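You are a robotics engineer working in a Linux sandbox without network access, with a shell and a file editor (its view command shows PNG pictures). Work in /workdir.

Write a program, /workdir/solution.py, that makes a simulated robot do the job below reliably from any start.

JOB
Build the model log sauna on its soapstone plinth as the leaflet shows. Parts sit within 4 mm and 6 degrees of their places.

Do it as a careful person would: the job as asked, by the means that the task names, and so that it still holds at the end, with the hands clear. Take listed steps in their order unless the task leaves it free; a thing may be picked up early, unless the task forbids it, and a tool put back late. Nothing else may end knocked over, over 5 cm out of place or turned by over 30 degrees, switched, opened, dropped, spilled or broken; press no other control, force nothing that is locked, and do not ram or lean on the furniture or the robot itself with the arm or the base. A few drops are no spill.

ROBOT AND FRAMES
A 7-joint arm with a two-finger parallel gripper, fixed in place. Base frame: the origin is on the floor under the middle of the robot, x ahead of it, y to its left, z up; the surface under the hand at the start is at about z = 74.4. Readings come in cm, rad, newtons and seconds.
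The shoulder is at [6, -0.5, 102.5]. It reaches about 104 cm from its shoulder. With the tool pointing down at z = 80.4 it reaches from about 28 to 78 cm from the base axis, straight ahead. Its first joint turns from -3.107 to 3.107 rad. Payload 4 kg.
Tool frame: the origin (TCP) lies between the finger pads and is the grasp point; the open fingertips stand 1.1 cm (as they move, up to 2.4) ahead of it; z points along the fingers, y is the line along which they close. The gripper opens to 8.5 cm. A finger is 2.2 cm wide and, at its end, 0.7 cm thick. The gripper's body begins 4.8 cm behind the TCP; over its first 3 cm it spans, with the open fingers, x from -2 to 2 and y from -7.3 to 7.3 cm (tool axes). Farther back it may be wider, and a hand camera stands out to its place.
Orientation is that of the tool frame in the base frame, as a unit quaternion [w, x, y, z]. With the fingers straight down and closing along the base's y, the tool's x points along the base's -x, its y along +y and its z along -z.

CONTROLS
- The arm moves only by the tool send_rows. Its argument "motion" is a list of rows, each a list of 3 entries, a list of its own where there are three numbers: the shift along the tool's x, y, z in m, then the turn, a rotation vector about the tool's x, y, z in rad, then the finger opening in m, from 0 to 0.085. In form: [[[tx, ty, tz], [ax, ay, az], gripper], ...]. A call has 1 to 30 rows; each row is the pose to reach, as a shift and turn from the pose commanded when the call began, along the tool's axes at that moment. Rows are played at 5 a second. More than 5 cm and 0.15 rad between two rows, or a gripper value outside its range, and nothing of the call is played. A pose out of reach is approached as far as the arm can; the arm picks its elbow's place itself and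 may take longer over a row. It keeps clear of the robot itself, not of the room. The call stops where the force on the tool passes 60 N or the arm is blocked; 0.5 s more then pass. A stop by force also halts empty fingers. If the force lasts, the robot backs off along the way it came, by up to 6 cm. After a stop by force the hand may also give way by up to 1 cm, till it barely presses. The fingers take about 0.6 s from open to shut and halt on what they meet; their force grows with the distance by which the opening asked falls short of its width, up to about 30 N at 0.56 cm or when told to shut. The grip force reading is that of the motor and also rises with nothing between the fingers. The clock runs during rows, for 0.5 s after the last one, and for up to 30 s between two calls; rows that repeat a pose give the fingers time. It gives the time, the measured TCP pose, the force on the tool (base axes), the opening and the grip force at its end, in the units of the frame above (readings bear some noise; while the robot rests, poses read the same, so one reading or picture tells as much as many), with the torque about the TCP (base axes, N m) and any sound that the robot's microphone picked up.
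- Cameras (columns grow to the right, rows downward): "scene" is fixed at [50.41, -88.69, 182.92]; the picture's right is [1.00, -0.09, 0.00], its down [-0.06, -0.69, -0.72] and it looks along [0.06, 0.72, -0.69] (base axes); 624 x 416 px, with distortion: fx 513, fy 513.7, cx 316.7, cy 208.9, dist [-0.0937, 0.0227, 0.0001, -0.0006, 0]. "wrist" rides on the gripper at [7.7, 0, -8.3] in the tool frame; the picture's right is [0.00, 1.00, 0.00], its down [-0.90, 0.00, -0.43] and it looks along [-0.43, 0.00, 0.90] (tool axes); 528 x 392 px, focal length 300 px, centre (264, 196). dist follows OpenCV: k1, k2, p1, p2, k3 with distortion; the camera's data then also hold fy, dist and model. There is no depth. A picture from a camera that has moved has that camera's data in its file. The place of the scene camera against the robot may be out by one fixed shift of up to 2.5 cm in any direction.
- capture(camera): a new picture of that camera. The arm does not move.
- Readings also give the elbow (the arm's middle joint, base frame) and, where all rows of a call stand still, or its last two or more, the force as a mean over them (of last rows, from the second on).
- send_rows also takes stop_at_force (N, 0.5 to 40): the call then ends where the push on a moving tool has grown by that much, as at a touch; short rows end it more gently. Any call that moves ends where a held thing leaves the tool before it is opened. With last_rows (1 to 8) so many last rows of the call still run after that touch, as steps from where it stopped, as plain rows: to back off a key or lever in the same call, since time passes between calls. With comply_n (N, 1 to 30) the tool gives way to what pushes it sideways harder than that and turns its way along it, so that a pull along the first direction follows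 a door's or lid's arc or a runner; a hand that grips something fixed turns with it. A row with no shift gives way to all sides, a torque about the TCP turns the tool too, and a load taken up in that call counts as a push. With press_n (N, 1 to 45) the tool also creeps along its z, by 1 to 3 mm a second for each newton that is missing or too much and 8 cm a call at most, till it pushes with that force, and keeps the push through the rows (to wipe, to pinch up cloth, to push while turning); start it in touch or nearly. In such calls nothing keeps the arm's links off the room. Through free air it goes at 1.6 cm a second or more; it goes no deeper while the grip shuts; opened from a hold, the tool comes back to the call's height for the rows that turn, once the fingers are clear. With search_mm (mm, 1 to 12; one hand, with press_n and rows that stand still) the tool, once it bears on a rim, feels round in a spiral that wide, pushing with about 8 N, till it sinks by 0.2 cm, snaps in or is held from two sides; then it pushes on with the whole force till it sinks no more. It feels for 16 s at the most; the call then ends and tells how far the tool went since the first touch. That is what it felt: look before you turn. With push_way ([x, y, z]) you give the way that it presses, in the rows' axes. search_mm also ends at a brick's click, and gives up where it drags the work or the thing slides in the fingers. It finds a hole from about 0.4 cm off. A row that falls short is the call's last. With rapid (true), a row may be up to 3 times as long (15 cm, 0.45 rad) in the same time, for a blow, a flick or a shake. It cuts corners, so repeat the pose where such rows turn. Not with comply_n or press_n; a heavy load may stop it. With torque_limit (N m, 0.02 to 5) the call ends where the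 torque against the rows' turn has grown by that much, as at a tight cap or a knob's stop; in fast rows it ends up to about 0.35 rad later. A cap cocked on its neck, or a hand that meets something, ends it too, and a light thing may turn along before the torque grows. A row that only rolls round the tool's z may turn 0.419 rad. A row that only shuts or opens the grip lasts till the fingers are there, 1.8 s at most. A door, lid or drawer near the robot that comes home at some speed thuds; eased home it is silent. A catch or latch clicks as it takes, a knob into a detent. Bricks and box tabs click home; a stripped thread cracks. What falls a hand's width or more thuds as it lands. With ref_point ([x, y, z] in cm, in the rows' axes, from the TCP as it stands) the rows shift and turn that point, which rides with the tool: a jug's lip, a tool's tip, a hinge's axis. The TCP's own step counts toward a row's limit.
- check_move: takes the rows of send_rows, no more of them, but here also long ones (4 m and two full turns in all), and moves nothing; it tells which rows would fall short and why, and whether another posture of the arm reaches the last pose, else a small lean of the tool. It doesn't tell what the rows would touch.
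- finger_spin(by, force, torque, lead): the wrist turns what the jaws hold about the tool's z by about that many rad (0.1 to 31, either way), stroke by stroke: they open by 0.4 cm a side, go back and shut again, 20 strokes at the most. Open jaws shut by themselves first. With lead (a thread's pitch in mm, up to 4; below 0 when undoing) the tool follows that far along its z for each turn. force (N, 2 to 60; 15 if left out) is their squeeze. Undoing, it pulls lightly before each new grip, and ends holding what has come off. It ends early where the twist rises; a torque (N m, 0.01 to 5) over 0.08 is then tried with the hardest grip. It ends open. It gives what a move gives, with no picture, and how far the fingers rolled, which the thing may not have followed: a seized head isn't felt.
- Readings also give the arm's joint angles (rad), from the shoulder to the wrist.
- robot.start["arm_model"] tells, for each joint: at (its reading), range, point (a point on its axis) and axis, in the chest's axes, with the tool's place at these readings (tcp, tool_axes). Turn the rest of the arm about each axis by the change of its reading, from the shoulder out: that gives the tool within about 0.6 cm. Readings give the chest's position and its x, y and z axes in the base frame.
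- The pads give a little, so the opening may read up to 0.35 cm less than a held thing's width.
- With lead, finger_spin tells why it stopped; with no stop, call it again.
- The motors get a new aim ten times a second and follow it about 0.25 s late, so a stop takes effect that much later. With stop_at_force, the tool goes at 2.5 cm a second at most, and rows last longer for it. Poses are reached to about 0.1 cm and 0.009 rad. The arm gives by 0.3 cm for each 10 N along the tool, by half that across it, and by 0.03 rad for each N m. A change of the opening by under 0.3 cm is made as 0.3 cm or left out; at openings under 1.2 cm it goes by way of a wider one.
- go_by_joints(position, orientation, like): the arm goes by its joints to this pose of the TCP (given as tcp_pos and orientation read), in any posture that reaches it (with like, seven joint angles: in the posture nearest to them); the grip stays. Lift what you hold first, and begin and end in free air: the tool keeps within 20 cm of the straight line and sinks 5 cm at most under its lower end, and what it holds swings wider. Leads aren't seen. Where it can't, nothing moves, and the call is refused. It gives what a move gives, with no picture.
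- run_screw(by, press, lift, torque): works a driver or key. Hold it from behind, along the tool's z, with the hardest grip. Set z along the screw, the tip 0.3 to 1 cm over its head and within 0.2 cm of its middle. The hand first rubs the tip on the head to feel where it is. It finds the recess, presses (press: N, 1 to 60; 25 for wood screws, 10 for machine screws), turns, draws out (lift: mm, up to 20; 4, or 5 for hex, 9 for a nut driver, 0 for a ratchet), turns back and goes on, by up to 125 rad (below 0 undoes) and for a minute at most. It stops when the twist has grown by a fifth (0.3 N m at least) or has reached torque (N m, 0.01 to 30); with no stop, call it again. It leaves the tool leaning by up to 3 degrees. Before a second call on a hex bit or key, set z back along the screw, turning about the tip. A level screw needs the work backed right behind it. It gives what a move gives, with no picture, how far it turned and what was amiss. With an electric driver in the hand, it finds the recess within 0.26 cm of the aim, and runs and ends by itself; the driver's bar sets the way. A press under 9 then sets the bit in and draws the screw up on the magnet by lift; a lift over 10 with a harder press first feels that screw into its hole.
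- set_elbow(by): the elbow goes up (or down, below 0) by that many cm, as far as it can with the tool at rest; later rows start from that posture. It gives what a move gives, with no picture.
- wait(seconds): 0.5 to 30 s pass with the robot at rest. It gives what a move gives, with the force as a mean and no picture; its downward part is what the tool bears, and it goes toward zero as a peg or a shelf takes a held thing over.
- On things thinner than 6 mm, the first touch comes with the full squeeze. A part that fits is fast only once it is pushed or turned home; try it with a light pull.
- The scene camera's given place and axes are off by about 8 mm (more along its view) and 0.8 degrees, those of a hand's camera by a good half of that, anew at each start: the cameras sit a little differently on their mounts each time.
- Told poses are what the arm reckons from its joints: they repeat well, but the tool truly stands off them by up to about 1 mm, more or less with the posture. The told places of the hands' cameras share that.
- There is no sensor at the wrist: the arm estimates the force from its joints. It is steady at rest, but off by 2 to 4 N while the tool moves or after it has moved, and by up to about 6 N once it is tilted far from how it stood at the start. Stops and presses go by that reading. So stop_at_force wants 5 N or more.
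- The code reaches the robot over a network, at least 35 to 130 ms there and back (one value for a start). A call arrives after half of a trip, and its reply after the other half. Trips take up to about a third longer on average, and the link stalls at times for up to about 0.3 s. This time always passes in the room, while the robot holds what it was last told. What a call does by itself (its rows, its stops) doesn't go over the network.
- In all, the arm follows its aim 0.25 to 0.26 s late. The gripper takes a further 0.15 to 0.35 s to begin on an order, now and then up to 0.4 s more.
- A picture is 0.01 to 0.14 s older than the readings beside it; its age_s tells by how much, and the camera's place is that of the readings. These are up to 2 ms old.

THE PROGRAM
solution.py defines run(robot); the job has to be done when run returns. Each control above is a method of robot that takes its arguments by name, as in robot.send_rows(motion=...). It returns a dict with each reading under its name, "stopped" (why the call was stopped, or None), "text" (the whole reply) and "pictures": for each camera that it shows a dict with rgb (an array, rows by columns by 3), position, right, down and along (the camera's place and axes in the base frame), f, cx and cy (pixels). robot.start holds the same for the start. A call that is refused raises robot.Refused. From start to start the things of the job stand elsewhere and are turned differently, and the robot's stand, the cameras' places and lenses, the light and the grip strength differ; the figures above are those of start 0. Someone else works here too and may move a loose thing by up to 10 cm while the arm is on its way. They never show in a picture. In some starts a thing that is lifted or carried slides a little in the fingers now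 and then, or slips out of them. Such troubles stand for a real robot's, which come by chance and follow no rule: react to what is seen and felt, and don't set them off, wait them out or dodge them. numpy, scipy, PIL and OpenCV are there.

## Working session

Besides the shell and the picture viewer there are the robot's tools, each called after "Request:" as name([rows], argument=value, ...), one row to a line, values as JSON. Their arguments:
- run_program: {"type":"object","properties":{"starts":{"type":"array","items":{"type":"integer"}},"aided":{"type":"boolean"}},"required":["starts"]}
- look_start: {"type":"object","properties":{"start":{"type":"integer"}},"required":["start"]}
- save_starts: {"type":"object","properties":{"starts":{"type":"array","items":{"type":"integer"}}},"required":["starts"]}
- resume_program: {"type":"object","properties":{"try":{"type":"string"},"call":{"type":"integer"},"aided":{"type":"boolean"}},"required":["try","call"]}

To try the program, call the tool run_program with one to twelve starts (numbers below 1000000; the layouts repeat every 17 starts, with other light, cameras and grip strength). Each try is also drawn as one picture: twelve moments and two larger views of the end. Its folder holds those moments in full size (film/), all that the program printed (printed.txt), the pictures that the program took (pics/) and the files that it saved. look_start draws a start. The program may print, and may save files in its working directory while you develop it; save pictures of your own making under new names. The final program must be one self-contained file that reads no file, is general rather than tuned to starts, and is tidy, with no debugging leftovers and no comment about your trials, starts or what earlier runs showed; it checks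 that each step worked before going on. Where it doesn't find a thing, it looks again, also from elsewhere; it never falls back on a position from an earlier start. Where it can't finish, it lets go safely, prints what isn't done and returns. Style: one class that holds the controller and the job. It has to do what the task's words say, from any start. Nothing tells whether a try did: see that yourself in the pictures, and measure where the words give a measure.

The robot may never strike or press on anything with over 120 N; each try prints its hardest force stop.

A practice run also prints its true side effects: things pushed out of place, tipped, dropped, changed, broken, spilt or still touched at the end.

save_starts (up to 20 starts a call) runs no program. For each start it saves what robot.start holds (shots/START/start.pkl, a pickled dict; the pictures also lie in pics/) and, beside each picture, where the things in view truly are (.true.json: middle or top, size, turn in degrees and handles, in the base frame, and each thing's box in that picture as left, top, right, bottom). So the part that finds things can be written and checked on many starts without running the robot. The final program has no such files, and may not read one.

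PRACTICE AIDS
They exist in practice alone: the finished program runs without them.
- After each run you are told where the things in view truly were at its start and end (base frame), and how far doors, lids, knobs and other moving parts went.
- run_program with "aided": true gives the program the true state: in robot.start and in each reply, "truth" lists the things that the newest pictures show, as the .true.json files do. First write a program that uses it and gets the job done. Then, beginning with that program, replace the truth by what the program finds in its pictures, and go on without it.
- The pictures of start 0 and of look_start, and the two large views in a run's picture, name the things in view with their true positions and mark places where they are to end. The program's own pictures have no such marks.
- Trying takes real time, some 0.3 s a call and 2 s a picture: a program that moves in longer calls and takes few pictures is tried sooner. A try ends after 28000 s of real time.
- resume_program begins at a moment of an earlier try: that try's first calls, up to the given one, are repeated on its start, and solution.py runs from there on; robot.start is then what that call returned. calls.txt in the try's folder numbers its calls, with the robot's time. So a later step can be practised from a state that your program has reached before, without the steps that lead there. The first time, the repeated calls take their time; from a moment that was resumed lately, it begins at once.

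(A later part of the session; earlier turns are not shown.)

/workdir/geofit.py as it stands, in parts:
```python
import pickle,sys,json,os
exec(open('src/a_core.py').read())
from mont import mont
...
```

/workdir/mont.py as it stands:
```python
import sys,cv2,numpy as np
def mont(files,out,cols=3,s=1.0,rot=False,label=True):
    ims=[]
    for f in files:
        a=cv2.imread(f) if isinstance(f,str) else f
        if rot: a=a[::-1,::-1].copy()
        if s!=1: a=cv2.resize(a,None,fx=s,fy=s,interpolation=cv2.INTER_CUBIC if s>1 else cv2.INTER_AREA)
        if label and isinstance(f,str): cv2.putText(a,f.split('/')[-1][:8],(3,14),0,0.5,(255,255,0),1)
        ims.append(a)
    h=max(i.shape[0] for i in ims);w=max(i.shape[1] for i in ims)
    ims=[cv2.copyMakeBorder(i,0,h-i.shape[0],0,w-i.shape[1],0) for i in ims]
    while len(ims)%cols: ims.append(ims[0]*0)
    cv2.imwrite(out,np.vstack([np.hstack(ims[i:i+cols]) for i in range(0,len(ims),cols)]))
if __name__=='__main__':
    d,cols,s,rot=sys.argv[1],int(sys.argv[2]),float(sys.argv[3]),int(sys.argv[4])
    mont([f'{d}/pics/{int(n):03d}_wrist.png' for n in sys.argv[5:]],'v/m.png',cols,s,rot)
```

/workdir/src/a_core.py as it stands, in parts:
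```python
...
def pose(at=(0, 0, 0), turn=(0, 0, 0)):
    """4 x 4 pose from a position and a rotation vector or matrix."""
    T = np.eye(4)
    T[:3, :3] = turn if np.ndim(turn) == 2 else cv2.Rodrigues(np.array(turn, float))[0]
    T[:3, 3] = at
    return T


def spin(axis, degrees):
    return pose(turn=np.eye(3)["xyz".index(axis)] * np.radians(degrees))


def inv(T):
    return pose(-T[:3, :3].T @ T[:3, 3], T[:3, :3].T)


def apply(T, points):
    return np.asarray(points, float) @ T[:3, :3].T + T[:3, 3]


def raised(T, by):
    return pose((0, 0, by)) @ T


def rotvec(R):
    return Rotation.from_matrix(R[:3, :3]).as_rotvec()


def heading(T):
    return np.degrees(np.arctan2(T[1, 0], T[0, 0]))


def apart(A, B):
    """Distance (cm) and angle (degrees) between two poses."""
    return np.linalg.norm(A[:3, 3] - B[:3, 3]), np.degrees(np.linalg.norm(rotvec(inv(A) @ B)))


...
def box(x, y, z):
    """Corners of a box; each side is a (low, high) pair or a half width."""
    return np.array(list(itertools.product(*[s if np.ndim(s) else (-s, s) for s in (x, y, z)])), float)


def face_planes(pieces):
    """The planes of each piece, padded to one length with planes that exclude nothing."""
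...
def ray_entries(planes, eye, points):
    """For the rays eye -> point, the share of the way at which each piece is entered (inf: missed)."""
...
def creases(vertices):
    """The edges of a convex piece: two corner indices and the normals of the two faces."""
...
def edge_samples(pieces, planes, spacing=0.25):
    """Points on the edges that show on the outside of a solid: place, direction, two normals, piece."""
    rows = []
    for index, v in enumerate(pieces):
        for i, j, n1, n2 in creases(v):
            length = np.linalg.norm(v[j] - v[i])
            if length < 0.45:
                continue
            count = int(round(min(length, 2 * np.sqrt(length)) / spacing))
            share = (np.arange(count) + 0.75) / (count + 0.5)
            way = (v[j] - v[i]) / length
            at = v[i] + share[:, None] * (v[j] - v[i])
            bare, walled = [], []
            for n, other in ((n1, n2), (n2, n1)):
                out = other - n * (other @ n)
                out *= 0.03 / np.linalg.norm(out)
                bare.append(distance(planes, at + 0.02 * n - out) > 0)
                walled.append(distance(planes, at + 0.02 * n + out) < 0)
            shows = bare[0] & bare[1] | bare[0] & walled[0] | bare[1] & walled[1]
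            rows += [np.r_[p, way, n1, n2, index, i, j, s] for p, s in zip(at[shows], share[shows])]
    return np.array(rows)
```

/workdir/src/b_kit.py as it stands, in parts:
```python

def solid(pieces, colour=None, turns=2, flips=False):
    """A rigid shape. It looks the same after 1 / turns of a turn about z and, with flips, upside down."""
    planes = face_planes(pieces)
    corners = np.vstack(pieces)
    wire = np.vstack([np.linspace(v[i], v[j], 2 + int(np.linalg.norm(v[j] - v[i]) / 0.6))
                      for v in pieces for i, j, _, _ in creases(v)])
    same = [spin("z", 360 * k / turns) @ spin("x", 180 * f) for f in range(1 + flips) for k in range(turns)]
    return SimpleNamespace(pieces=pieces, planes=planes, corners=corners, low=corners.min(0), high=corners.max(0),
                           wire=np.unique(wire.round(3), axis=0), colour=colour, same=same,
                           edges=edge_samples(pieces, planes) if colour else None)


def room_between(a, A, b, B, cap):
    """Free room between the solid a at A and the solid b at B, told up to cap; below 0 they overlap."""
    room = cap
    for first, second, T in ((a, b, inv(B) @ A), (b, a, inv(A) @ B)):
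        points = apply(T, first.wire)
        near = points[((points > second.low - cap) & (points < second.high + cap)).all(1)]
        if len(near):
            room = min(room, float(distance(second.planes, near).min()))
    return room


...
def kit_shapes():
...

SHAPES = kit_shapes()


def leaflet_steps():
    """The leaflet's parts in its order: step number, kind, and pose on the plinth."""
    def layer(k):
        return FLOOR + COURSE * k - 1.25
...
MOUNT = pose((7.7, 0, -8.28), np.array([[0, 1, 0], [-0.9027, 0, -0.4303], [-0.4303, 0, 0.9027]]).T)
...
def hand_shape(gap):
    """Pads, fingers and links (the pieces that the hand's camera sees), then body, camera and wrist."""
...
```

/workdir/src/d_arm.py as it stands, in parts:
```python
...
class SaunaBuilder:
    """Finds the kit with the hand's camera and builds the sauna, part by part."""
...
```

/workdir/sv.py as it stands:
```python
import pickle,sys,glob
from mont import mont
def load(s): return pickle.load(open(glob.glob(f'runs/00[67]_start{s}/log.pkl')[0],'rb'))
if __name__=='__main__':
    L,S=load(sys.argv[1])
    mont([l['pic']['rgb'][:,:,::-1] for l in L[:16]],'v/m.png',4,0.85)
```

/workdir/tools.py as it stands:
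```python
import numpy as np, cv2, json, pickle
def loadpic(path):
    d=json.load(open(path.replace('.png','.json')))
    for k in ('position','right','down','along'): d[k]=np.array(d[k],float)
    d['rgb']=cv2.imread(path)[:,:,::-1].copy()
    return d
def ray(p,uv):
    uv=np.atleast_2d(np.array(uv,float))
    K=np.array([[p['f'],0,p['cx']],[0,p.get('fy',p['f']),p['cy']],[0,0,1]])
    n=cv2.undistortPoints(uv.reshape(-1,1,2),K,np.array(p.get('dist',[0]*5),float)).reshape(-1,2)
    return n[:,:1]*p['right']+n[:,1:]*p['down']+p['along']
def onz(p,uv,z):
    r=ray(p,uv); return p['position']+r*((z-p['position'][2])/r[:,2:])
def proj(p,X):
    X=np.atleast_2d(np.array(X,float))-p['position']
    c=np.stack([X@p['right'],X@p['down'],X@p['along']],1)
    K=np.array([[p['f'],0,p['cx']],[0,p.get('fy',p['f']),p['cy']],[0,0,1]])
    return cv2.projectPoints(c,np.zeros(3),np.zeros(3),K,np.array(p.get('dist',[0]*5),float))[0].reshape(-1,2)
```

View /workdir/v/m.png

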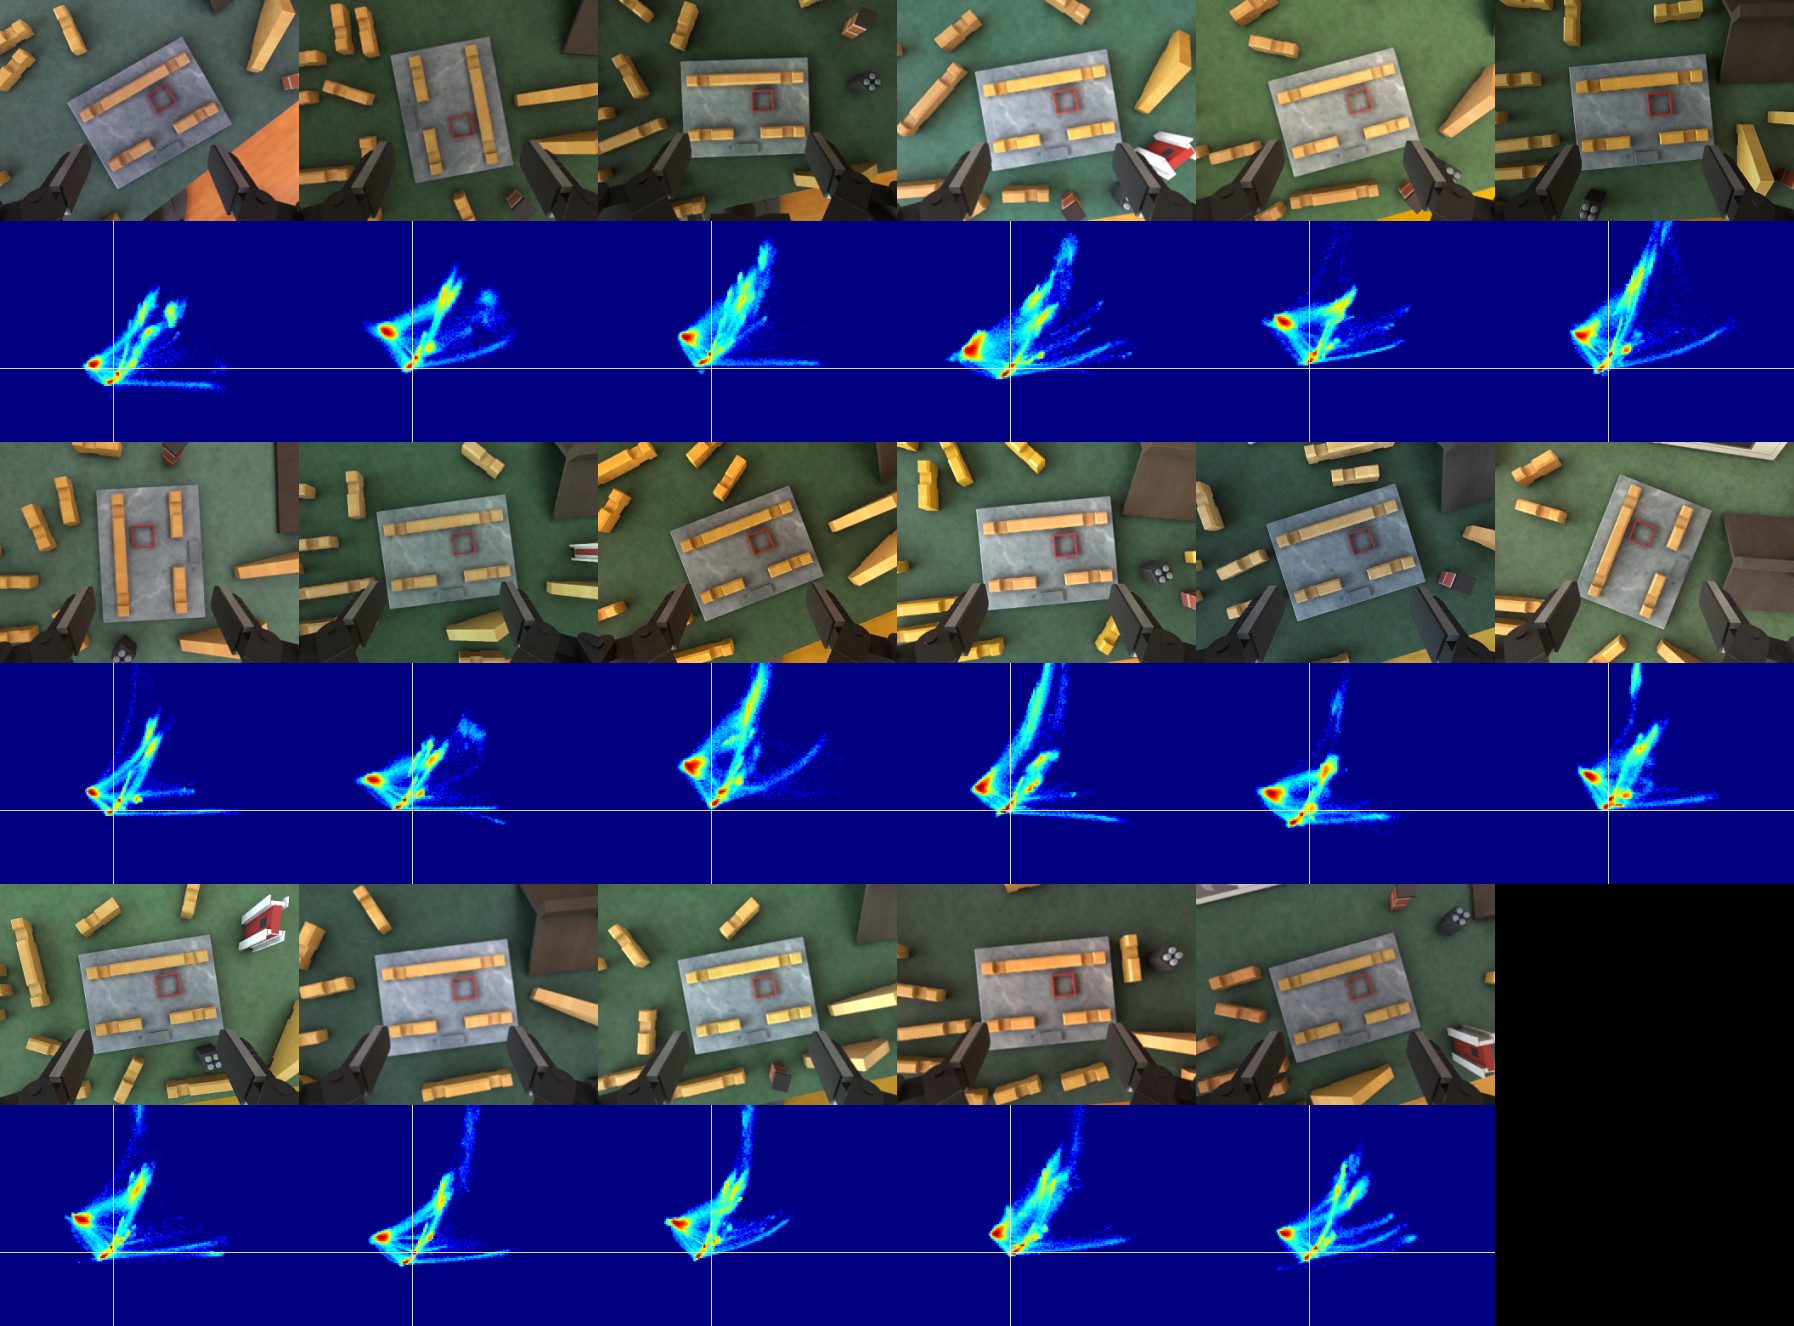

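```bash
cd /workdir && python3 - <<'E'
import pickle,glob
s=set()
for f in glob.glob('shots/*/start.pkl'):
    S=pickle.load(open(f,'rb'));p=S['pictures']['wrist']
    s.add((p['f'],p['cx'],p['cy'],str(p.get('dist')),p['rgb'].shape,tuple(sorted(p))))
print(s); print(S.keys())
E
cp src/a_core.py a_core_geofit.py && sed -i "s#src/a_core.py#a_core_geofit.py#" geofit.py
python3 - <<'E'
import re
s=open('/workdir/src/a_core.py').read()
s=s.replace('place, direction, two normals, piece."""','place, direction and the two faces\' normals."""')
s=s.replace("    for index, v in enumerate(pieces):\n        for i, j, n1, n2 in creases(v):","    for v in pieces:\n        for i, j, n1, n2 in creases(v):")
s=s.replace("rows += [np.r_[p, way, n1, n2, index, i, j, s] for p, s in zip(at[shows], share[shows])]","rows += [np.r_[p, way, n1, n2] for p in at[shows]]")
open('/workdir/src/a_core.py','w').write(s)
E
cat > src/c_vision.py <<'E'


# ---------------------------------------------------------------- pictures

HIDDEN, MAT, WOOD, RED, DARK, PALE = range(6)
TINTS = {"wood": [WOOD], "dark": [DARK, RED, PALE], "paint": [RED, PALE, DARK], "stone": [WOOD, RED, DARK, PALE]}
FLAT, FREE = (0, 1, 5), (0, 1, 2, 3, 4, 5)      # shifts along and turns about x, y, z that a fit may make
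CELL = 0.25                                     # of maps of the table


def read_picture(picture, gap):
    rgb = np.float32(picture["rgb"])
    axes = Rotation.from_matrix(np.array([picture["right"], picture["down"], picture["along"]]).T)
    told = pose(picture["position"], axes.as_matrix())
    red, green, blue = cv2.split(np.log(cv2.GaussianBlur(rgb, (0, 0), 0.9) + 8))
    return SimpleNamespace(told=told, camera=told, tool=told @ inv(MOUNT), gap=gap, size=rgb.shape[1::-1],
                           f=picture["f"], centre=np.array([picture["cx"], picture["cy"]]) - 0.5,
                           soft=cv2.GaussianBlur(16 * np.sqrt(rgb), (0, 0), 0.6), light=green,
                           green=1.5 * green - red - 0.5 * blue, warm=red - green, yellow=red - blue)


def mat_colour(views):
    """Greenness and warmth of the mat in this light."""
    pixels = np.vstack([np.c_[v.green.ravel(), v.warm.ravel()][::7] for v in views])
    greens = pixels[(pixels[:, 0] > 0.11) & (pixels[:, 1] < -0.02)]
    return np.median(greens, axis=0) if len(greens) else (0.3, -0.2)


def classify(view, mat):
    mat_like = (view.green > 0.56 * mat[0]) & (view.warm < mat[1] + 0.24)
    level = np.median(view.light[mat_like] if mat_like.any() else view.light)
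    wood = (view.yellow > 0.5) & (view.light > level - 0.35)
    labels = np.select([mat_like, view.green < -0.3, wood, view.light < level + 0.12], [MAT, RED, WOOD, DARK], PALE)
    view.fingers = silhouette(view, hand_shape(round(view.gap, 1)).pieces[:8], view.tool, 3)
    view.labels = np.where(view.fingers, HIDDEN, labels).astype(np.uint8)
    view.matness = cv2.GaussianBlur(np.float32(mat_like), (0, 0), 1.0)


def pixels(view, points):
    seen = apply(inv(view.camera), points)
    return seen[..., :2] / np.maximum(seen[..., 2:], 0.5) * view.f + view.centre


def framed(view, at, margin=4):
    return ((at > margin) & (at < np.array(view.size) - 1 - margin)).all(-1)


def pick(image, at):
    column, row = np.moveaxis(np.rint(at).astype(int), -1, 0)
    return image[row.clip(0, image.shape[0] - 1), column.clip(0, image.shape[1] - 1)]


def grown(mask, by):
    disc = cv2.getStructuringElement(cv2.MORPH_ELLIPSE, (2 * abs(by) + 1,) * 2)
    return (cv2.dilate if by > 0 else cv2.erode)(np.uint8(mask), disc) > 0


def filled(size, polygons):
    mask = np.zeros(size[::-1], np.uint8)
    for corners in polygons:
        cv2.fillConvexPoly(mask, cv2.convexHull(np.int32(np.rint(corners * 8))), 1, shift=3)
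    return mask


def silhouette(view, pieces, T, grow=0):
    return grown(filled(view.size, [pixels(view, apply(T, v)) for v in pieces]), grow)


def visible_edges(thing, view, others):
    """The edge samples of a thing that show in a view; the last column is 1 or -1 on its outline."""
    edges, eye = thing.shape.edges, view.camera[:3, 3]
    at = pixels(view, apply(thing.pose, edges[:, :3]))
    edges = edges[framed(view, at) & ~pick(view.fingers, at)]
    for other in [thing] + [o for o in others if o is not thing]:
        if len(edges):
            origin, points = apply(inv(other.pose), eye), apply(inv(other.pose) @ thing.pose, edges[:, :3])
            hidden = ray_entries(other.shape.bounds, origin, points)[:, 0] < 1
            hidden[hidden] = ray_entries(other.shape.core, origin, points[hidden]).min(1) < 0.999
            edges = edges[~hidden]
    at, across = edge_pixels(thing, view, edges)
    own = silhouette(view, thing.shape.pieces, thing.pose)
    return np.c_[edges, 1.0 * pick(own, at - 1.6 * across) - pick(own, at + 1.6 * across)]


def edge_pixels(thing, view, edges):
    at = pixels(view, apply(thing.pose, edges[:, :3]))
    along = pixels(view, apply(thing.pose, edges[:, :3] + 0.05 * edges[:, 3:6])) - at
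    return at, along[:, ::-1] * (1, -1) / (np.linalg.norm(along, axis=1, keepdims=True) + 1e-9)


def find_edges(view, at, across, reach, outward=None):
    """Offsets (pixels) and weights of the nearest colour edges, or, with outward, of the rims of the mat."""
    steps = np.arange(-reach - 1, reach + 1.01, 0.5)
    along = across[:, None, None, ::-1] * (1, -1) * np.array([-1.3, 0, 1.3])[:, None]
    grid = np.float32(at[:, None, None] + across[:, None, None] * steps[:, None, None] + along).reshape(len(at), -1, 2)
    image = view.soft if outward is None else view.matness
    profile = cv2.remap(image, grid, None, cv2.INTER_CUBIC, borderMode=cv2.BORDER_REPLICATE)
    profile = profile.reshape(len(at), len(steps), 3, -1).mean(2)
    change = profile[:, 2:] - profile[:, :-2]
    slope = np.linalg.norm(change, axis=2) if outward is None else 60 * change[..., 0] * outward[:, None]
    before, here, after, steps = slope[:, :-2], slope[:, 1:-1], slope[:, 2:], steps[2:-2]
    merit = np.where((here >= before) & (here > after), here.clip(0, 25) * np.exp(-(steps / reach) ** 2), 0)
    best = np.arange(len(at)), merit.argmax(1)
    bend = np.minimum(before[best] - 2 * here[best] + after[best], -1e-6)
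    weight = ((here[best] - 3) / 12).clip(0, 1) * (merit[best] > 0)
    return np.where(weight > 0, steps[best[1]] + 0.25 * (before[best] - after[best]) / bend, 0), weight


def fit(thing, views, others=(), free=FLAT, outline=(), edges=(3, 2, 2), axes=np.eye(3), mount=False):
    """Moves a thing till its model lies on the pictures: first its outline, then all its edges.

    outline and edges list how far (pixels) each round searches. With mount, the camera's seat on the hand
    is fitted too. Returns the share of the model's edges that the pictures bear out.
    """
    support, shown = 0.0, None
    for reach, rough in [(r, True) for r in outline] + [(r, False) for r in edges]:
        if shown is None:
            shown = [visible_edges(thing, view, others) for view in views]
        frame = pose(apply(thing.pose, thing.shape.middle), axes)
        rows = []
        for view, samples in zip(views, shown):
            samples = samples[samples[:, -1] != 0] if rough else samples
            if len(samples) > 3:
                at, across = edge_pixels(thing, view, samples)
                offset, weight = find_edges(view, at, across, reach, samples[:, -1] if rough else None)
                seen = apply(inv(view.camera) @ thing.pose, samples[:, :3])
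                pull = np.c_[across, -(across * seen[:, :2]).sum(1) / seen[:, 2]] * view.f / seen[:, 2:]
                back = inv(frame) @ view.camera
                local = pull @ back[:3, :3].T
                moves = np.c_[local, np.cross(apply(back, seen), local)][:, free]
                rows.append(np.c_[offset, weight, moves, -np.c_[pull, np.cross(seen, pull)] * mount])
        if not rows:
            return 0.0
        rows = np.vstack(rows)
        offset, weight, J = rows[:, 0], rows[:, 1], rows[:, 2:]
        damping = np.diag(np.where(np.r_[free, FREE] < 3, 10, 300))
        miss = offset
        for scale in np.geomspace(0.6 * reach, 0.8 if rough else 0.35, 8):
            trust = weight / (1 + (miss / scale) ** 2)
            step = np.linalg.solve(J.T @ (J * trust[:, None]) + damping, J.T @ (trust * offset))
            miss = offset - J @ step
        twist = np.eye(6)[:, free] @ step[:-6]
        thing.pose = frame @ pose(twist[:3], twist[3:]) @ inv(frame) @ thing.pose
        for view in views:
            view.camera = view.camera @ pose(step[-6:-3], step[-3:])
        support = np.mean((np.abs(miss) < (1.5 if rough else 0.75)) * np.minimum(4 * weight, 1))
        if np.abs(J @ step).max() > 1.5:
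            shown = None
    return support


def coverage(thing, views):
    """How much (square cm) of a thing's silhouettes has its colours, and how much has others."""
    right = wrong = 0.0
    for view in views:
        counts = np.bincount(view.labels[silhouette(view, thing.shape.pieces, thing.pose, -1)], minlength=6)
        area = (np.linalg.norm(thing.pose[:3, 3] - view.camera[:3, 3]) / view.f) ** 2
        right += area * counts[TINTS[thing.shape.colour]].sum()
        wrong += area * (counts[1:].sum() - counts[TINTS[thing.shape.colour]].sum())
    return right, wrong


def best_views(views, point, count):
    """The views that show a point nearest and most squarely."""
    def cost(view):
        at = pixels(view, point)
        off = np.linalg.norm(at - view.centre + (0, 40)) / view.f
        return np.linalg.norm(view.camera[:3, 3] - point) * (1 + off ** 2) + 40 * pick(view.fingers, at)

    return sorted((v for v in views if framed(v, pixels(v, point))), key=cost)[:count]


def table_votes(views, corner, size, height):
    """For each cell of a level map, how many views see each colour class through it."""
    votes = np.zeros((6, *size[::-1]), np.float32)
    for view in views:
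        lens = np.array([[view.f, 0, view.centre[0]], [0, view.f, view.centre[1]], [0, 0, 1]])
        H = lens @ inv(view.camera)[:3] @ np.array([[CELL, 0, corner[0]], [0, CELL, corner[1]], [0, 0, height], [0, 0, 1]])
        labels = cv2.warpPerspective(view.labels, H, size, flags=cv2.INTER_NEAREST | cv2.WARP_INVERSE_MAP)
        depth = H[2, 0] * np.arange(size[0]) + H[2, 1] * np.arange(size[1])[:, None] + H[2, 2]
        votes += labels * ((depth > 5) & (depth < 70)) == np.arange(6)[:, None, None]
    votes[HIDDEN] = 0
    return votes


def placements(blob, corner, shape, rest, marks=None):
    """The level pose at which the footprint of a shape, resting so, best matches a patch of the map."""
    def match(angle):
        T = spin("z", angle) @ rest
        inside = filled((2 * half + 1,) * 2, [apply(T, shape.corners)[:, :2] / CELL + half])
        score = cv2.filter2D(patch, -1, np.float32(1.6 * inside - 0.6 * grown(inside, 3)) / inside.sum(),
                             borderType=cv2.BORDER_CONSTANT)
        _, best, _, at = cv2.minMaxLoc(score)
        return best, angle, pose((*(corner + CELL * np.array(at)), 0)) @ T

    patch = np.float32(blob)
    half = int(np.linalg.norm(apply(rest, shape.corners)[:, :2], axis=1).max() / CELL) + 4
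    angle = max(map(match, range(0, 180, 6)))[1]
    score, _, T = max(map(match, angle + np.arange(-3, 3.1, 1.5)))
    return score, T
E
python3 - <<'E'
s=open('/workdir/src/b_kit.py').read()
old=s[s.index("def solid("):s.index("def room_between")]
new='''def resting_poses(corners, middle, same):
    """The ways in which a shape can lie on a level top, upright first; its middle is over the origin."""
    rests, downs = [], []
    for plane in sorted(face_planes([corners])[0].astype(float), key=lambda p: p[2]):
        turn = Rotation.align_vectors([[0, 0, -1]], [plane[:3]])[0].as_matrix()
        T = pose((*-(turn @ middle)[:2], -plane[3]), turn)
        placed = apply(T, corners)
        foot = cv2.convexHull(np.float32(placed[placed[:, 2] < 0.03, :2]))
        steady = cv2.pointPolygonTest(foot, (0, 0), True) > 0.2 * apply(T, middle)[2]
        if steady and all(down @ S[:3, :3] @ plane[:3] < 0.98 for down in downs for S in same):
            rests.append(T)
            downs.append(plane[:3])
    return rests


def solid(pieces, colour=None, turns=2, flips=False):
    """A rigid shape. It looks the same after 1 / turns of a turn about z and, with flips, upside down."""
    planes = face_planes(pieces)
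    corners = np.vstack(pieces)
    low, high = corners.min(0), corners.max(0)
    middle = (low + high) / 2
    wire = np.vstack([np.linspace(v[i], v[j], 2 + int(np.linalg.norm(v[j] - v[i]) / 0.6))
                      for v in pieces for i, j, _, _ in creases(v)])
    shape = SimpleNamespace(pieces=pieces, planes=planes, corners=corners, low=low, high=high, middle=middle,
                            core=planes + np.float32([0, 0, 0, 0.004]), bounds=face_planes([box(*zip(low, high))]),
                            wire=np.unique(wire.round(3), axis=0), colour=colour)
    if colour:
        shape.same = [spin("z", 360 * k / turns) @ pose((0, 0, f * high[2])) @ spin("x", 180 * f)
                      for f in range(1 + flips) for k in range(turns)]
        shape.edges = edge_samples(pieces, planes)
        shape.rests = resting_poses(corners, middle, shape.same)
    return shape


class Thing(SimpleNamespace):
    pass


'''
new=new.replace('''class Thing(SimpleNamespace):
    pass


''','')
s=s.replace(old,new)
s=s.replace('''SHAPES = kit_shapes()
''','''SHAPES = kit_shapes()


def thing_of(kind, T, shape=None):
    return SimpleNamespace(tag=object(), kind=kind, shape=shape or SHAPES[kind], pose=T)
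''')
open('/workdir/src/b_kit.py','w').write(s)
E
cat > dev.py <<'E'
import pickle,sys,glob,time,os
for f in sorted(glob.glob('/workdir/src/[a-c]*.py')): exec(compile(open(f).read(),f,'exec'))
from mont import mont
from sv import load
np.set_printoptions(precision=3,suppress=True,linewidth=200)
PAL=np.array([[0,0,0],[0,140,0],[0,200,255],[0,0,255],[90,60,60],[230,230,230]],np.uint8)
def rgb_of(v): return v.rgb[:,:,::-1] if hasattr(v,'rgb') else np.uint8(((v.soft/16)**2).clip(0,255))[:,:,::-1]
def draw(v,things,focus=None,size=620,pad=15):
    U=[pixels(v,apply(t.pose,visible_edges(t,v,things)[:,:3])) if t.shape.colour else np.zeros((0,2)) for t in things]
    x0,y0,x1,y1=0,0,528,392
    if focus is not None and len(U[focus]):
        uv=U[focus];x0,y0=np.maximum(uv.min(0)-pad,0).astype(int);x1,y1=(uv.max(0)+pad).astype(int)
    a=rgb_of(v)[y0:y1,x0:x1];s=min(size/a.shape[1],size*.75/a.shape[0]);a=cv2.resize(a,None,fx=s,fy=s,interpolation=cv2.INTER_CUBIC)
    for u in U:
        for p in u: cv2.circle(a,tuple(np.round(((p-[x0,y0]+.5)*s-.5)*8).astype(int)),6,(255,0,255),-1,cv2.LINE_AA,3)
    return a
E
cat > t1.py <<'E'
from dev import *
for k,s in SHAPES.items(): print(k,len(s.edges),len(s.wire),[tuple(np.round(-r[2,:3],2).tolist()) for r in s.rests])
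ims=[]
for s in range(102,119):
    L,S=load(s);V=[read_picture(l['pic'],l['gap']) for l in L]
    m=mat_colour(V[:12]);m0=mat_colour([read_picture(S['pictures']['wrist'],8.5)]);print(s,m,m0)
    for v in V: classify(v,m)
    pl=[t for t in S['truth'] if 'plinth' in t['name']][0]
    vt=table_votes(V[:12],np.array([0,-50.]),(520,600),pl['centre'][2]-.4)
    a=PAL[vt.argmax(0)];a[vt[MAT]>0]=PAL[MAT];ims.append(a[::-1])
mont(ims,'v/m.png',6,0.6)
E
python3 t1.py
```

```text
{(299.5, 264.0, 196.0, 'None', (392, 528, 3), ('age_s', 'along', 'cx', 'cy', 'down', 'f', 'position', 'rgb', 'right'))}
dict_keys(['stopped', 'text', 'time', 'tcp_pos', 'orientation', 'wrist_force', 'moment', 'finger_gap', 'grip_force', 'joint angles', 'elbow', 'chest position', 'chest axes', 'pictures', 'arm_model'])
plinth 1544 960 [(-0.0, -0.0, -1.0), (0.0, -0.0, 1.0)]
leaflet 550 769 [(-0.0, -0.0, -1.0), (0.0, 1.0, 0.06), (-0.0, -0.88, 0.47)]
long log 632 408 [(-0.0, -0.0, -1.0), (-0.0, -1.0, -0.0)]
short log 568 344 [(-0.0, -0.0, -1.0), (-0.0, -1.0, -0.0)]
stub log 356 192 [(-0.0, -0.0, -1.0), (-1.0, -0.0, -0.0), (-0.0, -1.0, -0.0), (1.0, -0.0, -0.0)]
gable 373 289 [(-0.0, -0.0, -1.0), (-0.0, -1.0, -0.0), (-0.51, -0.0, 0.86)]
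roof 724 677 [(-0.0, -0.0, -1.0), (-1.0, -0.0, -0.0), (-0.0, -0.74, 0.68), (0.0, -0.0, 1.0)]
door 616 452 [(-0.0, -0.0, -1.0), (-1.0, -0.0, -0.0), (-0.0, -1.0, -0.0), (0.0, -0.0, 1.0)]
stove 140 60 [(-0.0, -0.0, -1.0), (-1.0, -0.0, -0.0), (0.0, -0.0, 1.0)]
chimney 232 96 [(-0.0, -0.0, -1.0), (-1.0, -0.0, -0.06), (0.0, -0.0, 1.0)]
102 [ 0.194 -0.178] [ 0.203 -0.19 ]
103 [ 0.39  -0.231] [ 0.388 -0.226]
104 [ 0.354 -0.218] [ 0.358 -0.22 ]
105 [ 0.43  -0.348] [ 0.435 -0.349]
106 [ 0.438 -0.234] [ 0.43  -0.223]
107 [ 0.385 -0.242] [ 0.385 -0.238]
108 [ 0.268 -0.191] [ 0.265 -0.189]
109 [ 0.474 -0.343] [ 0.46  -0.325]
110 [ 0.375 -0.183] [ 0.378 -0.18 ]
111 [ 0.357 -0.252] [ 0.362 -0.248]
112 [ 0.402 -0.33 ] [ 0.412 -0.334]
113 [ 0.309 -0.159] [ 0.317 -0.162]
114 [ 0.434 -0.29 ] [ 0.449 -0.302]
115 [ 0.332 -0.268] [ 0.336 -0.269]
116 [ 0.423 -0.298] [ 0.425 -0.298]
117 [ 0.202 -0.12 ] [ 0.212 -0.129]
118 [ 0.298 -0.216] [ 0.295 -0.209]
```

View /workdir/v/m.png

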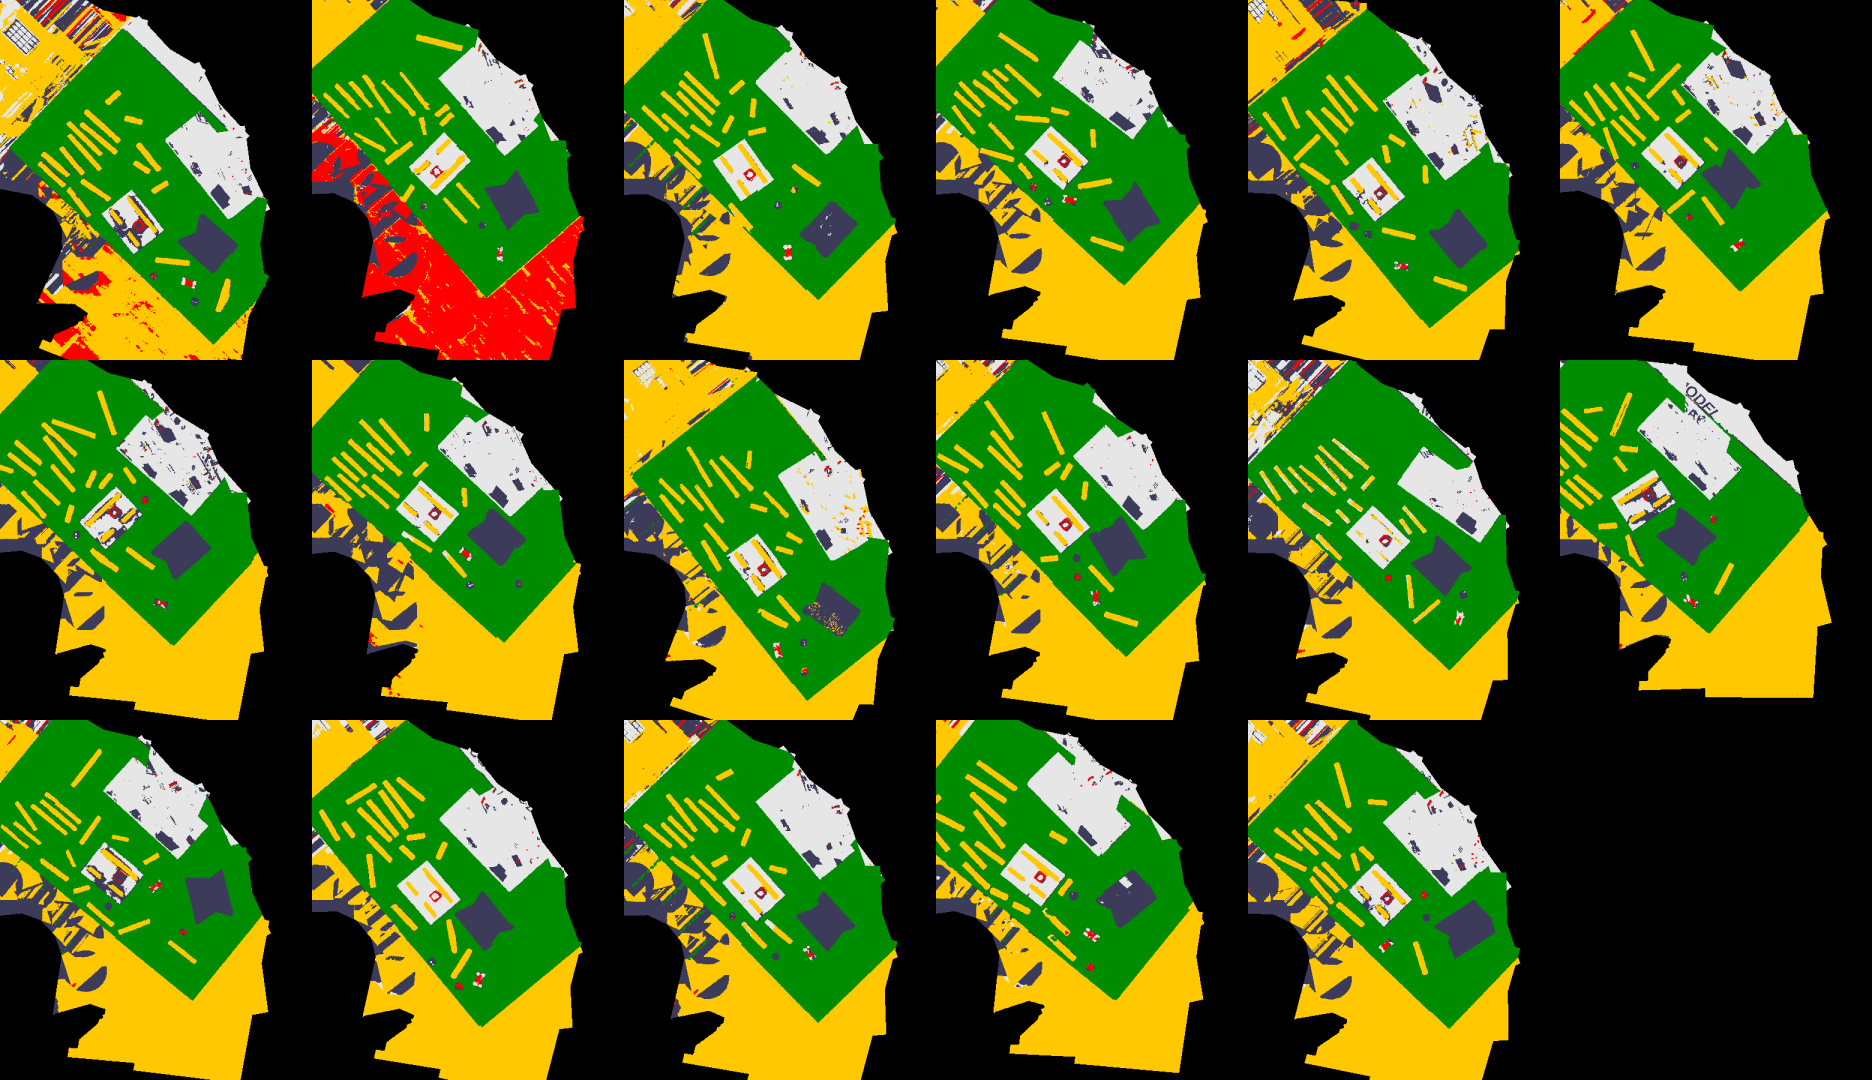

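```bash
cd /workdir && python3 - <<'E'
s=open('src/c_vision.py').read()
old=s[s.index("                           soft=cv2"):s.index("    view.fingers =")]
new='''                           soft=cv2.GaussianBlur(16 * np.sqrt(rgb), (0, 0), 0.6), light=green,
                           hues=np.dstack([1.5 * green - red - 0.5 * blue, red - green, red - blue]))


def palette_of(views):
    """Greenness, warmth and yellowness of the mat and of grey things in this light."""
    hues = np.vstack([v.hues[::3, ::3].reshape(-1, 3) for v in views])
    light = np.hstack([v.light[::3, ::3].ravel() for v in views])
    mat, grey = np.array([0.3, -0.2, 0]), np.zeros(3)
    for _ in range(3):
        greens = (hues[:, 0] > 0.7 * grey[0] + 0.3 * mat[0]) & (hues[:, 1] < grey[1] - 0.03) & (light < 5.1)
        mat = np.median(hues[greens], axis=0) if greens.any() else mat
        greys = (np.abs(hues[:, 0]) < 0.5 * mat[0]) & (np.abs(hues[:, 2]) < 0.25) & (light > 4.6) & (light < 5.5)
        grey = np.median(hues[greys], axis=0) if greys.mean() > 0.02 else grey
    return mat - grey, grey


def classify(view, palette):
    mat, grey = palette
    green, warm, yellow = cv2.split(view.hues - np.float32(grey))
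    mat_like = (green > 0.5 * mat[0]) & (warm < mat[1] / 2 + 0.1)
    level = np.median(view.light[mat_like] if mat_like.any() else view.light)
    wood = (yellow > 0.26) & (yellow + 0.6 * (view.light - level) > 0.55)
    labels = np.select([mat_like, green < -0.3, wood, view.light < level + 0.12], [MAT, RED, WOOD, DARK], PALE)
'''
s=s.replace(old,new).replace("def placements(blob, corner, shape, rest, marks=None):","def placement(blob, corner, shape, rest):")
open('src/c_vision.py','w').write(s)
E
cat >> src/c_vision.py <<'E'


def footprint(shape, T):
    return cv2.convexHull(np.float32(apply(T, shape.corners)[:, :2]))[:, 0]


def misfit(shape, A, B):
    """Distance (cm) and angle (degrees) between two poses of a shape, its symmetries allowed for."""
    middle = pose(shape.middle)
    return min((apart(A @ S @ middle, B @ middle) for S in shape.same), key=lambda gap: gap[1])
E
cat > src/e_see.py <<'E'

    # ------------------------------------------------------------ seeing

    def prepare(self, views):
        for view in views:
            view.camera = view.told @ self.mount_error
            classify(view, self.palette)
        return views

    def outline_mat(self, views):
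        corner, size = self.shoulder[:2] - 120, (int(240 / CELL),) * 2
        votes = table_votes(views, corner, size, self.table)
        patches, count = ndimage.label(grown(grown(votes[MAT] > 0.5 * votes.sum(0), -3), 3))
        if not count:
            return None
        sizes = np.bincount(patches.ravel())[1:]
        cells = np.argwhere(np.isin(patches, 1 + np.flatnonzero(sizes > 0.05 * sizes.max())))
        return cv2.convexHull(np.float32(corner + CELL * cells[:, ::-1]))[:, 0]

    def detect(self, views, kinds, known=(), rough=False):
        """What lies on the mat besides the known things. What is none of these kinds comes back as a lump."""
        corner = self.mat.min(0)
        size = tuple(int(n) for n in (self.mat.max(0) - corner) / CELL)
        votes = table_votes(views, corner, size, self.table + 0.9)
        taken = (votes[MAT] < 0.2 * votes.sum(0)) & grown(filled(size, [(self.mat - corner) / CELL]), -3)
        found, fresh = [], list(known)
        while True:
            taken &= ~grown(filled(size, [(footprint(t.shape, t.pose) - corner) / CELL for t in fresh]), 2)
            patches, count = ndimage.label(grown(grown(taken, -2), 2))
            sizes = np.bincount(patches.ravel())[1:] * CELL ** 2
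            if not count or sizes.max() < 2.5:
                return found
            window = ndimage.find_objects(patches)[sizes.argmax()]
            blob = patches[window] == sizes.argmax() + 1
            origin = corner + CELL * np.array([window[1].start, window[0].start])
            colours = votes[:, window[0], window[1]][:, blob].sum(1)
            thing = self.explain(blob, origin, colours / colours.sum(), views, kinds, [*known, *found], rough)
            fresh = [thing] if thing else []
            if not thing:
                taken[window] &= ~blob
                thing = self.lump(origin + CELL * np.argwhere(blob)[:, ::-1])
            found.append(thing)

    def lump(self, cells):
        centre, sides, angle = cv2.minAreaRect(np.float32(cells))
        height = np.clip(1.3 * min(sides), 2.5, 28)
        shape = solid([box(sides[0] / 2 + 0.1, sides[1] / 2 + 0.1, (0, height))])
        return thing_of("lump", pose((*centre, self.table)) @ spin("z", angle), shape)

    def explain(self, blob, origin, colours, views, kinds, others, rough):
        """The part that accounts best for a patch of the map, or None."""
        others = [t for t in others if t.kind != "lump"]
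        guesses = []
        for kind in kinds:
            shape = SHAPES[kind]
            for rest in shape.rests[:1 if shape.colour == "stone" else None]:
                area = cv2.contourArea(footprint(shape, rest))
                if blob.sum() * CELL ** 2 * colours[TINTS[shape.colour]].sum() > 0.35 * area:
                    score, T = placement(blob, origin, shape, rest)
                    if score > 0.3:
                        guesses.append((score * area, kind, raised(T, self.table)))
        best, most, largest = None, 0, 0
        for area, kind, T in sorted(guesses, key=lambda guess: -guess[0]):
            if area < 0.5 * largest:
                break
            shape, tried = SHAPES[kind], []
            middle = pose(apply(T, shape.middle))
            near = best_views(views, middle[:3, 3], 3)
            squat = min(cv2.minAreaRect(footprint(shape, T))[1]) > 0.7 * max(cv2.minAreaRect(footprint(shape, T))[1])
            for turn in range(0, 360, 90 if squat else 180):
                thing = thing_of(kind, middle @ spin("z", turn) @ inv(middle) @ T)
                if not near or any(misfit(shape, thing.pose, other)[1] < 1 for other in tried):
                    continue
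                tried.append(thing.pose)
                if rough:
                    support = fit(thing, near[:1], (), (0, 1, 2, 5), (12, 8, 4), (4, 3, 2))
                else:
                    support = fit(thing, near, others, FLAT, (10, 6, 3), (2, 2))
                right, wrong = coverage(thing, near[:1] if rough else near)
                merit = (right - 4 * wrong) / len(near) * support ** 2 * (1.15 if T[2, 2] > 0.99 else 1)
                thing.support, thing.wrong = support, wrong / max(right, 1e-6)  #D
                self.trace("guess", kind, np.round(T[2, :3]), turn, "%.2f %.3f %.1f" % (support, thing.wrong, merit))  #D
                if support > 0.4 and wrong < 0.12 * right and merit > most and apart(thing.pose, tried[-1])[0] < 4 \
                        and all(room_between(shape, thing.pose, t.shape, t.pose, 0) > -0.4 for t in others):
                    best, most, largest = thing, merit, max(largest, area)
        return best

    def solve_mount(self, views):
        """Fits the plinth and the camera's seat on the hand together; the plinth gives the table's height."""
        support = fit(self.plinth, views, (), (0, 1, 2, 5), (20, 14, 10, 6, 4), (4, 3, 3, 2, 2, 2), mount=True)
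        self.mount_error = inv(views[0].told) @ views[0].camera
        self.table = self.plinth.pose[2, 3]
        return support
E
cat > dev2.py <<'E'
from dev import *
exec(compile(''.join(open(f).read() for f in sorted(glob.glob('/workdir/src/[d-y]*.py'))),'cls','exec'))
SaunaBuilder.trace=lambda self,*a: print(*a) if getattr(self,'verbose',0) else None
def builder(S): return SaunaBuilder(SimpleNamespace(start=S))
E
cat > t2.py <<'E'
from dev2 import *
out={}
for s in map(int,sys.argv[1:]) if sys.argv[1:] else range(102,119):
    L,S=load(s);V=[read_picture(l['pic'],l['gap']) for l in L];b=builder(S);t0=time.time()
    b.palette=palette_of(V[:12]);b.prepare(V);b.mat=b.outline_mat(V[:12])
    P=[t for t in b.detect(V[:12],['plinth'],rough=True) if t.kind=='plinth']
    b.plinth=P[0];p0=P[0].pose.copy();sup=b.solve_mount(V[12:])
    pl=[t for t in S['truth'] if 'plinth' in t['name']][0]
    print(s,len(P),'%.2f %.3f'%(P[0].support,P[0].wrong),'%.2f'%sup,b.mount_error[:3,3],np.degrees(rotvec(b.mount_error)),apply(b.plinth.pose,(0,-.25,1.33))-pl['centre'],'%.1f'%heading(b.plinth.pose),[v for k,v in pl.items() if 'turn' in k or 'yaw' in k],'%.1fs'%(time.time()-t0))
    out[s]=(b.mount_error,b.plinth.pose)
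pickle.dump(out,open('cal.pkl','wb'))
E
python3 t2.py
```

```text
102 1 0.79 0.000 0.82 [ 0.114 -0.247 -0.319] [-0.027 -0.159  0.136] [-0.015 -0.006  0.007] -52.0 [-51.0] 0.8s
103 1 0.74 0.000 0.77 [-0.729  0.089  0.481] [-0.304  0.232 -0.82 ] [-0.099 -0.009 -0.123] -134.0 [-136.0] 0.7s
104 1 0.83 0.000 0.84 [-0.043  0.329 -0.551] [-0.464  0.19   0.362] [-0.019  0.065 -0.093] -55.3 [-55.0] 0.8s
105 1 0.72 0.000 0.76 [-0.596 -0.095  0.139] [-0.266  0.441 -1.103] [ 0.105 -0.012  0.078] -41.2 [-42.0] 0.8s
106 1 0.83 0.000 0.82 [ 0.122  0.191 -0.16 ] [0.495 0.137 0.145] [-0.014  0.012 -0.067] -50.7 [-50.0] 0.8s
107 1 0.81 0.000 0.87 [ 0.089 -0.175  0.001] [ 0.227  0.299 -0.487] [-0.061 -0.008 -0.016] -44.7 [-45.0] 0.8s
108 1 0.78 0.000 0.83 [-0.319 -0.152 -0.501] [0.415 0.292 0.227] [-0.01  -0.047 -0.023] 43.3 [43.0] 0.7s
109 1 0.89 0.000 0.86 [ 0.666  0.028 -0.687] [ 0.11  -0.533  0.198] [-0.031 -0.063 -0.066] -41.7 [-41.0] 0.8s
110 1 0.85 0.000 0.87 [-0.34  -0.121 -0.943] [-0.189  0.359 -0.358] [-0.152  0.029  0.022] -52.1 [-53.0] 0.8s
111 1 0.88 0.000 0.88 [-0.141 -0.053  0.035] [-0.214 -0.078 -0.428] [ 0.037 -0.051 -0.052] -47.9 [-48.0] 0.7s
112 1 0.90 0.000 0.91 [-0.164 -0.214  0.528] [-0.543  0.063 -0.543] [-0.03  -0.016 -0.014] -43.4 [-43.0] 0.7s
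113 1 0.87 0.000 0.87 [ 0.454  0.186 -0.129] [ 0.091 -0.276  0.342] [-0.06  -0.004 -0.018] 32.6 [33.0] 0.7s
114 1 0.82 0.000 0.87 [-0.236 -0.309  0.344] [-0.496 -0.292  0.494] [-0.085 -0.009 -0.045] -39.7 [-39.0] 0.8s
115 1 0.69 0.000 0.76 [-0.169  0.023 -0.421] [ 0.556  0.516 -0.532] [-0.093  0.041 -0.069] -49.4 [-50.0] 0.8s
116 1 0.77 0.000 0.79 [-0.217 -0.453 -0.033] [-0.404 -0.024 -0.563] [-0.022 -0.003  0.034] -47.2 [-48.0] 0.8s
117 1 0.71 0.000 0.76 [-0.122  0.135 -0.385] [ 0.216 -0.048 -0.213] [ 0.022 -0.001 -0.006] -38.0 [-38.0] 0.8s
118 1 0.72 0.000 0.78 [-0.106 -0.409  0.171] [-0.033  0.181 -0.282] [ 0.001  0.036 -0.09 ] -44.9 [-45.0] 0.8s
```

```bash
cd /workdir && cat >> dev2.py <<'E'
def ready(s):
    L,S=load(s);V=[read_picture(l['pic'],l['gap']) for l in L];b=builder(S)
    b.mount_error,P=pickle.load(open('/workdir/cal.pkl','rb'))[s];b.plinth=thing_of('plinth',P);b.table=P[2,3]
    b.palette=palette_of(V[:12]);b.prepare(V);b.mat=b.outline_mat(V[:12]);return b,V,S
def onz(v,uv,z):
    r=v.camera[:3,:3]@np.r_[(np.array(uv)-v.centre)/v.f,1];return v.camera[:3,3]+r*(z-v.camera[2,3])/r[2]
E
cat > t3.py <<'E'
from dev2 import *
b,V,S=ready(102)
A=onz(V[8],(160/.85,(842-666)/.85),b.table);B=onz(V[9],((696-449)/.85,(748-666)/.85),b.table)
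A2=onz(V[7],((1645-1347)/.85,(511-333)/.85),b.table);C=onz(V[7],((1653-1347)/.85,(390-333)/.85),b.table+.3)
print(A,A2,B,C,np.linalg.norm(A-B),np.linalg.norm(C-A))
u=(B-A)/np.linalg.norm(B-A);T=pose((A+B)/2)@spin('z',np.degrees(np.arctan2(u[1],u[0])))@pose((0,7,0))
t=thing_of('leaflet',T);print(apply(inv(T),C))
ims=[draw(V[i],[t],0,600,30) for i in (7,8,9)]
import tools
sc=S['pictures']['scene'];a=cv2.resize(sc['rgb'][:,:,::-1],None,fx=3,fy=3,interpolation=cv2.INTER_CUBIC)
for k in ('position','right','down','along'): sc[k]=np.array(sc[k])
U=tools.proj(sc,apply(T,t.shape.wire))*3
for p in U: cv2.circle(a,tuple(p.astype(int)),1,(255,0,255),-1)
x0,y0=np.maximum(U.min(0)-40,0).astype(int);x1,y1=(U.max(0)+40).astype(int)
mont(ims+[a[y0:y1,x0:x1]],'v/m.png',2)
E
python3 t3.py
```

```text
[69.032 41.257 74.377] [68.809 41.144 74.377] [95.195  8.649 74.377] [83.579 53.429 74.677] 41.80709310146847 18.969842829878775
[-21.293  11.963   0.3  ]
```

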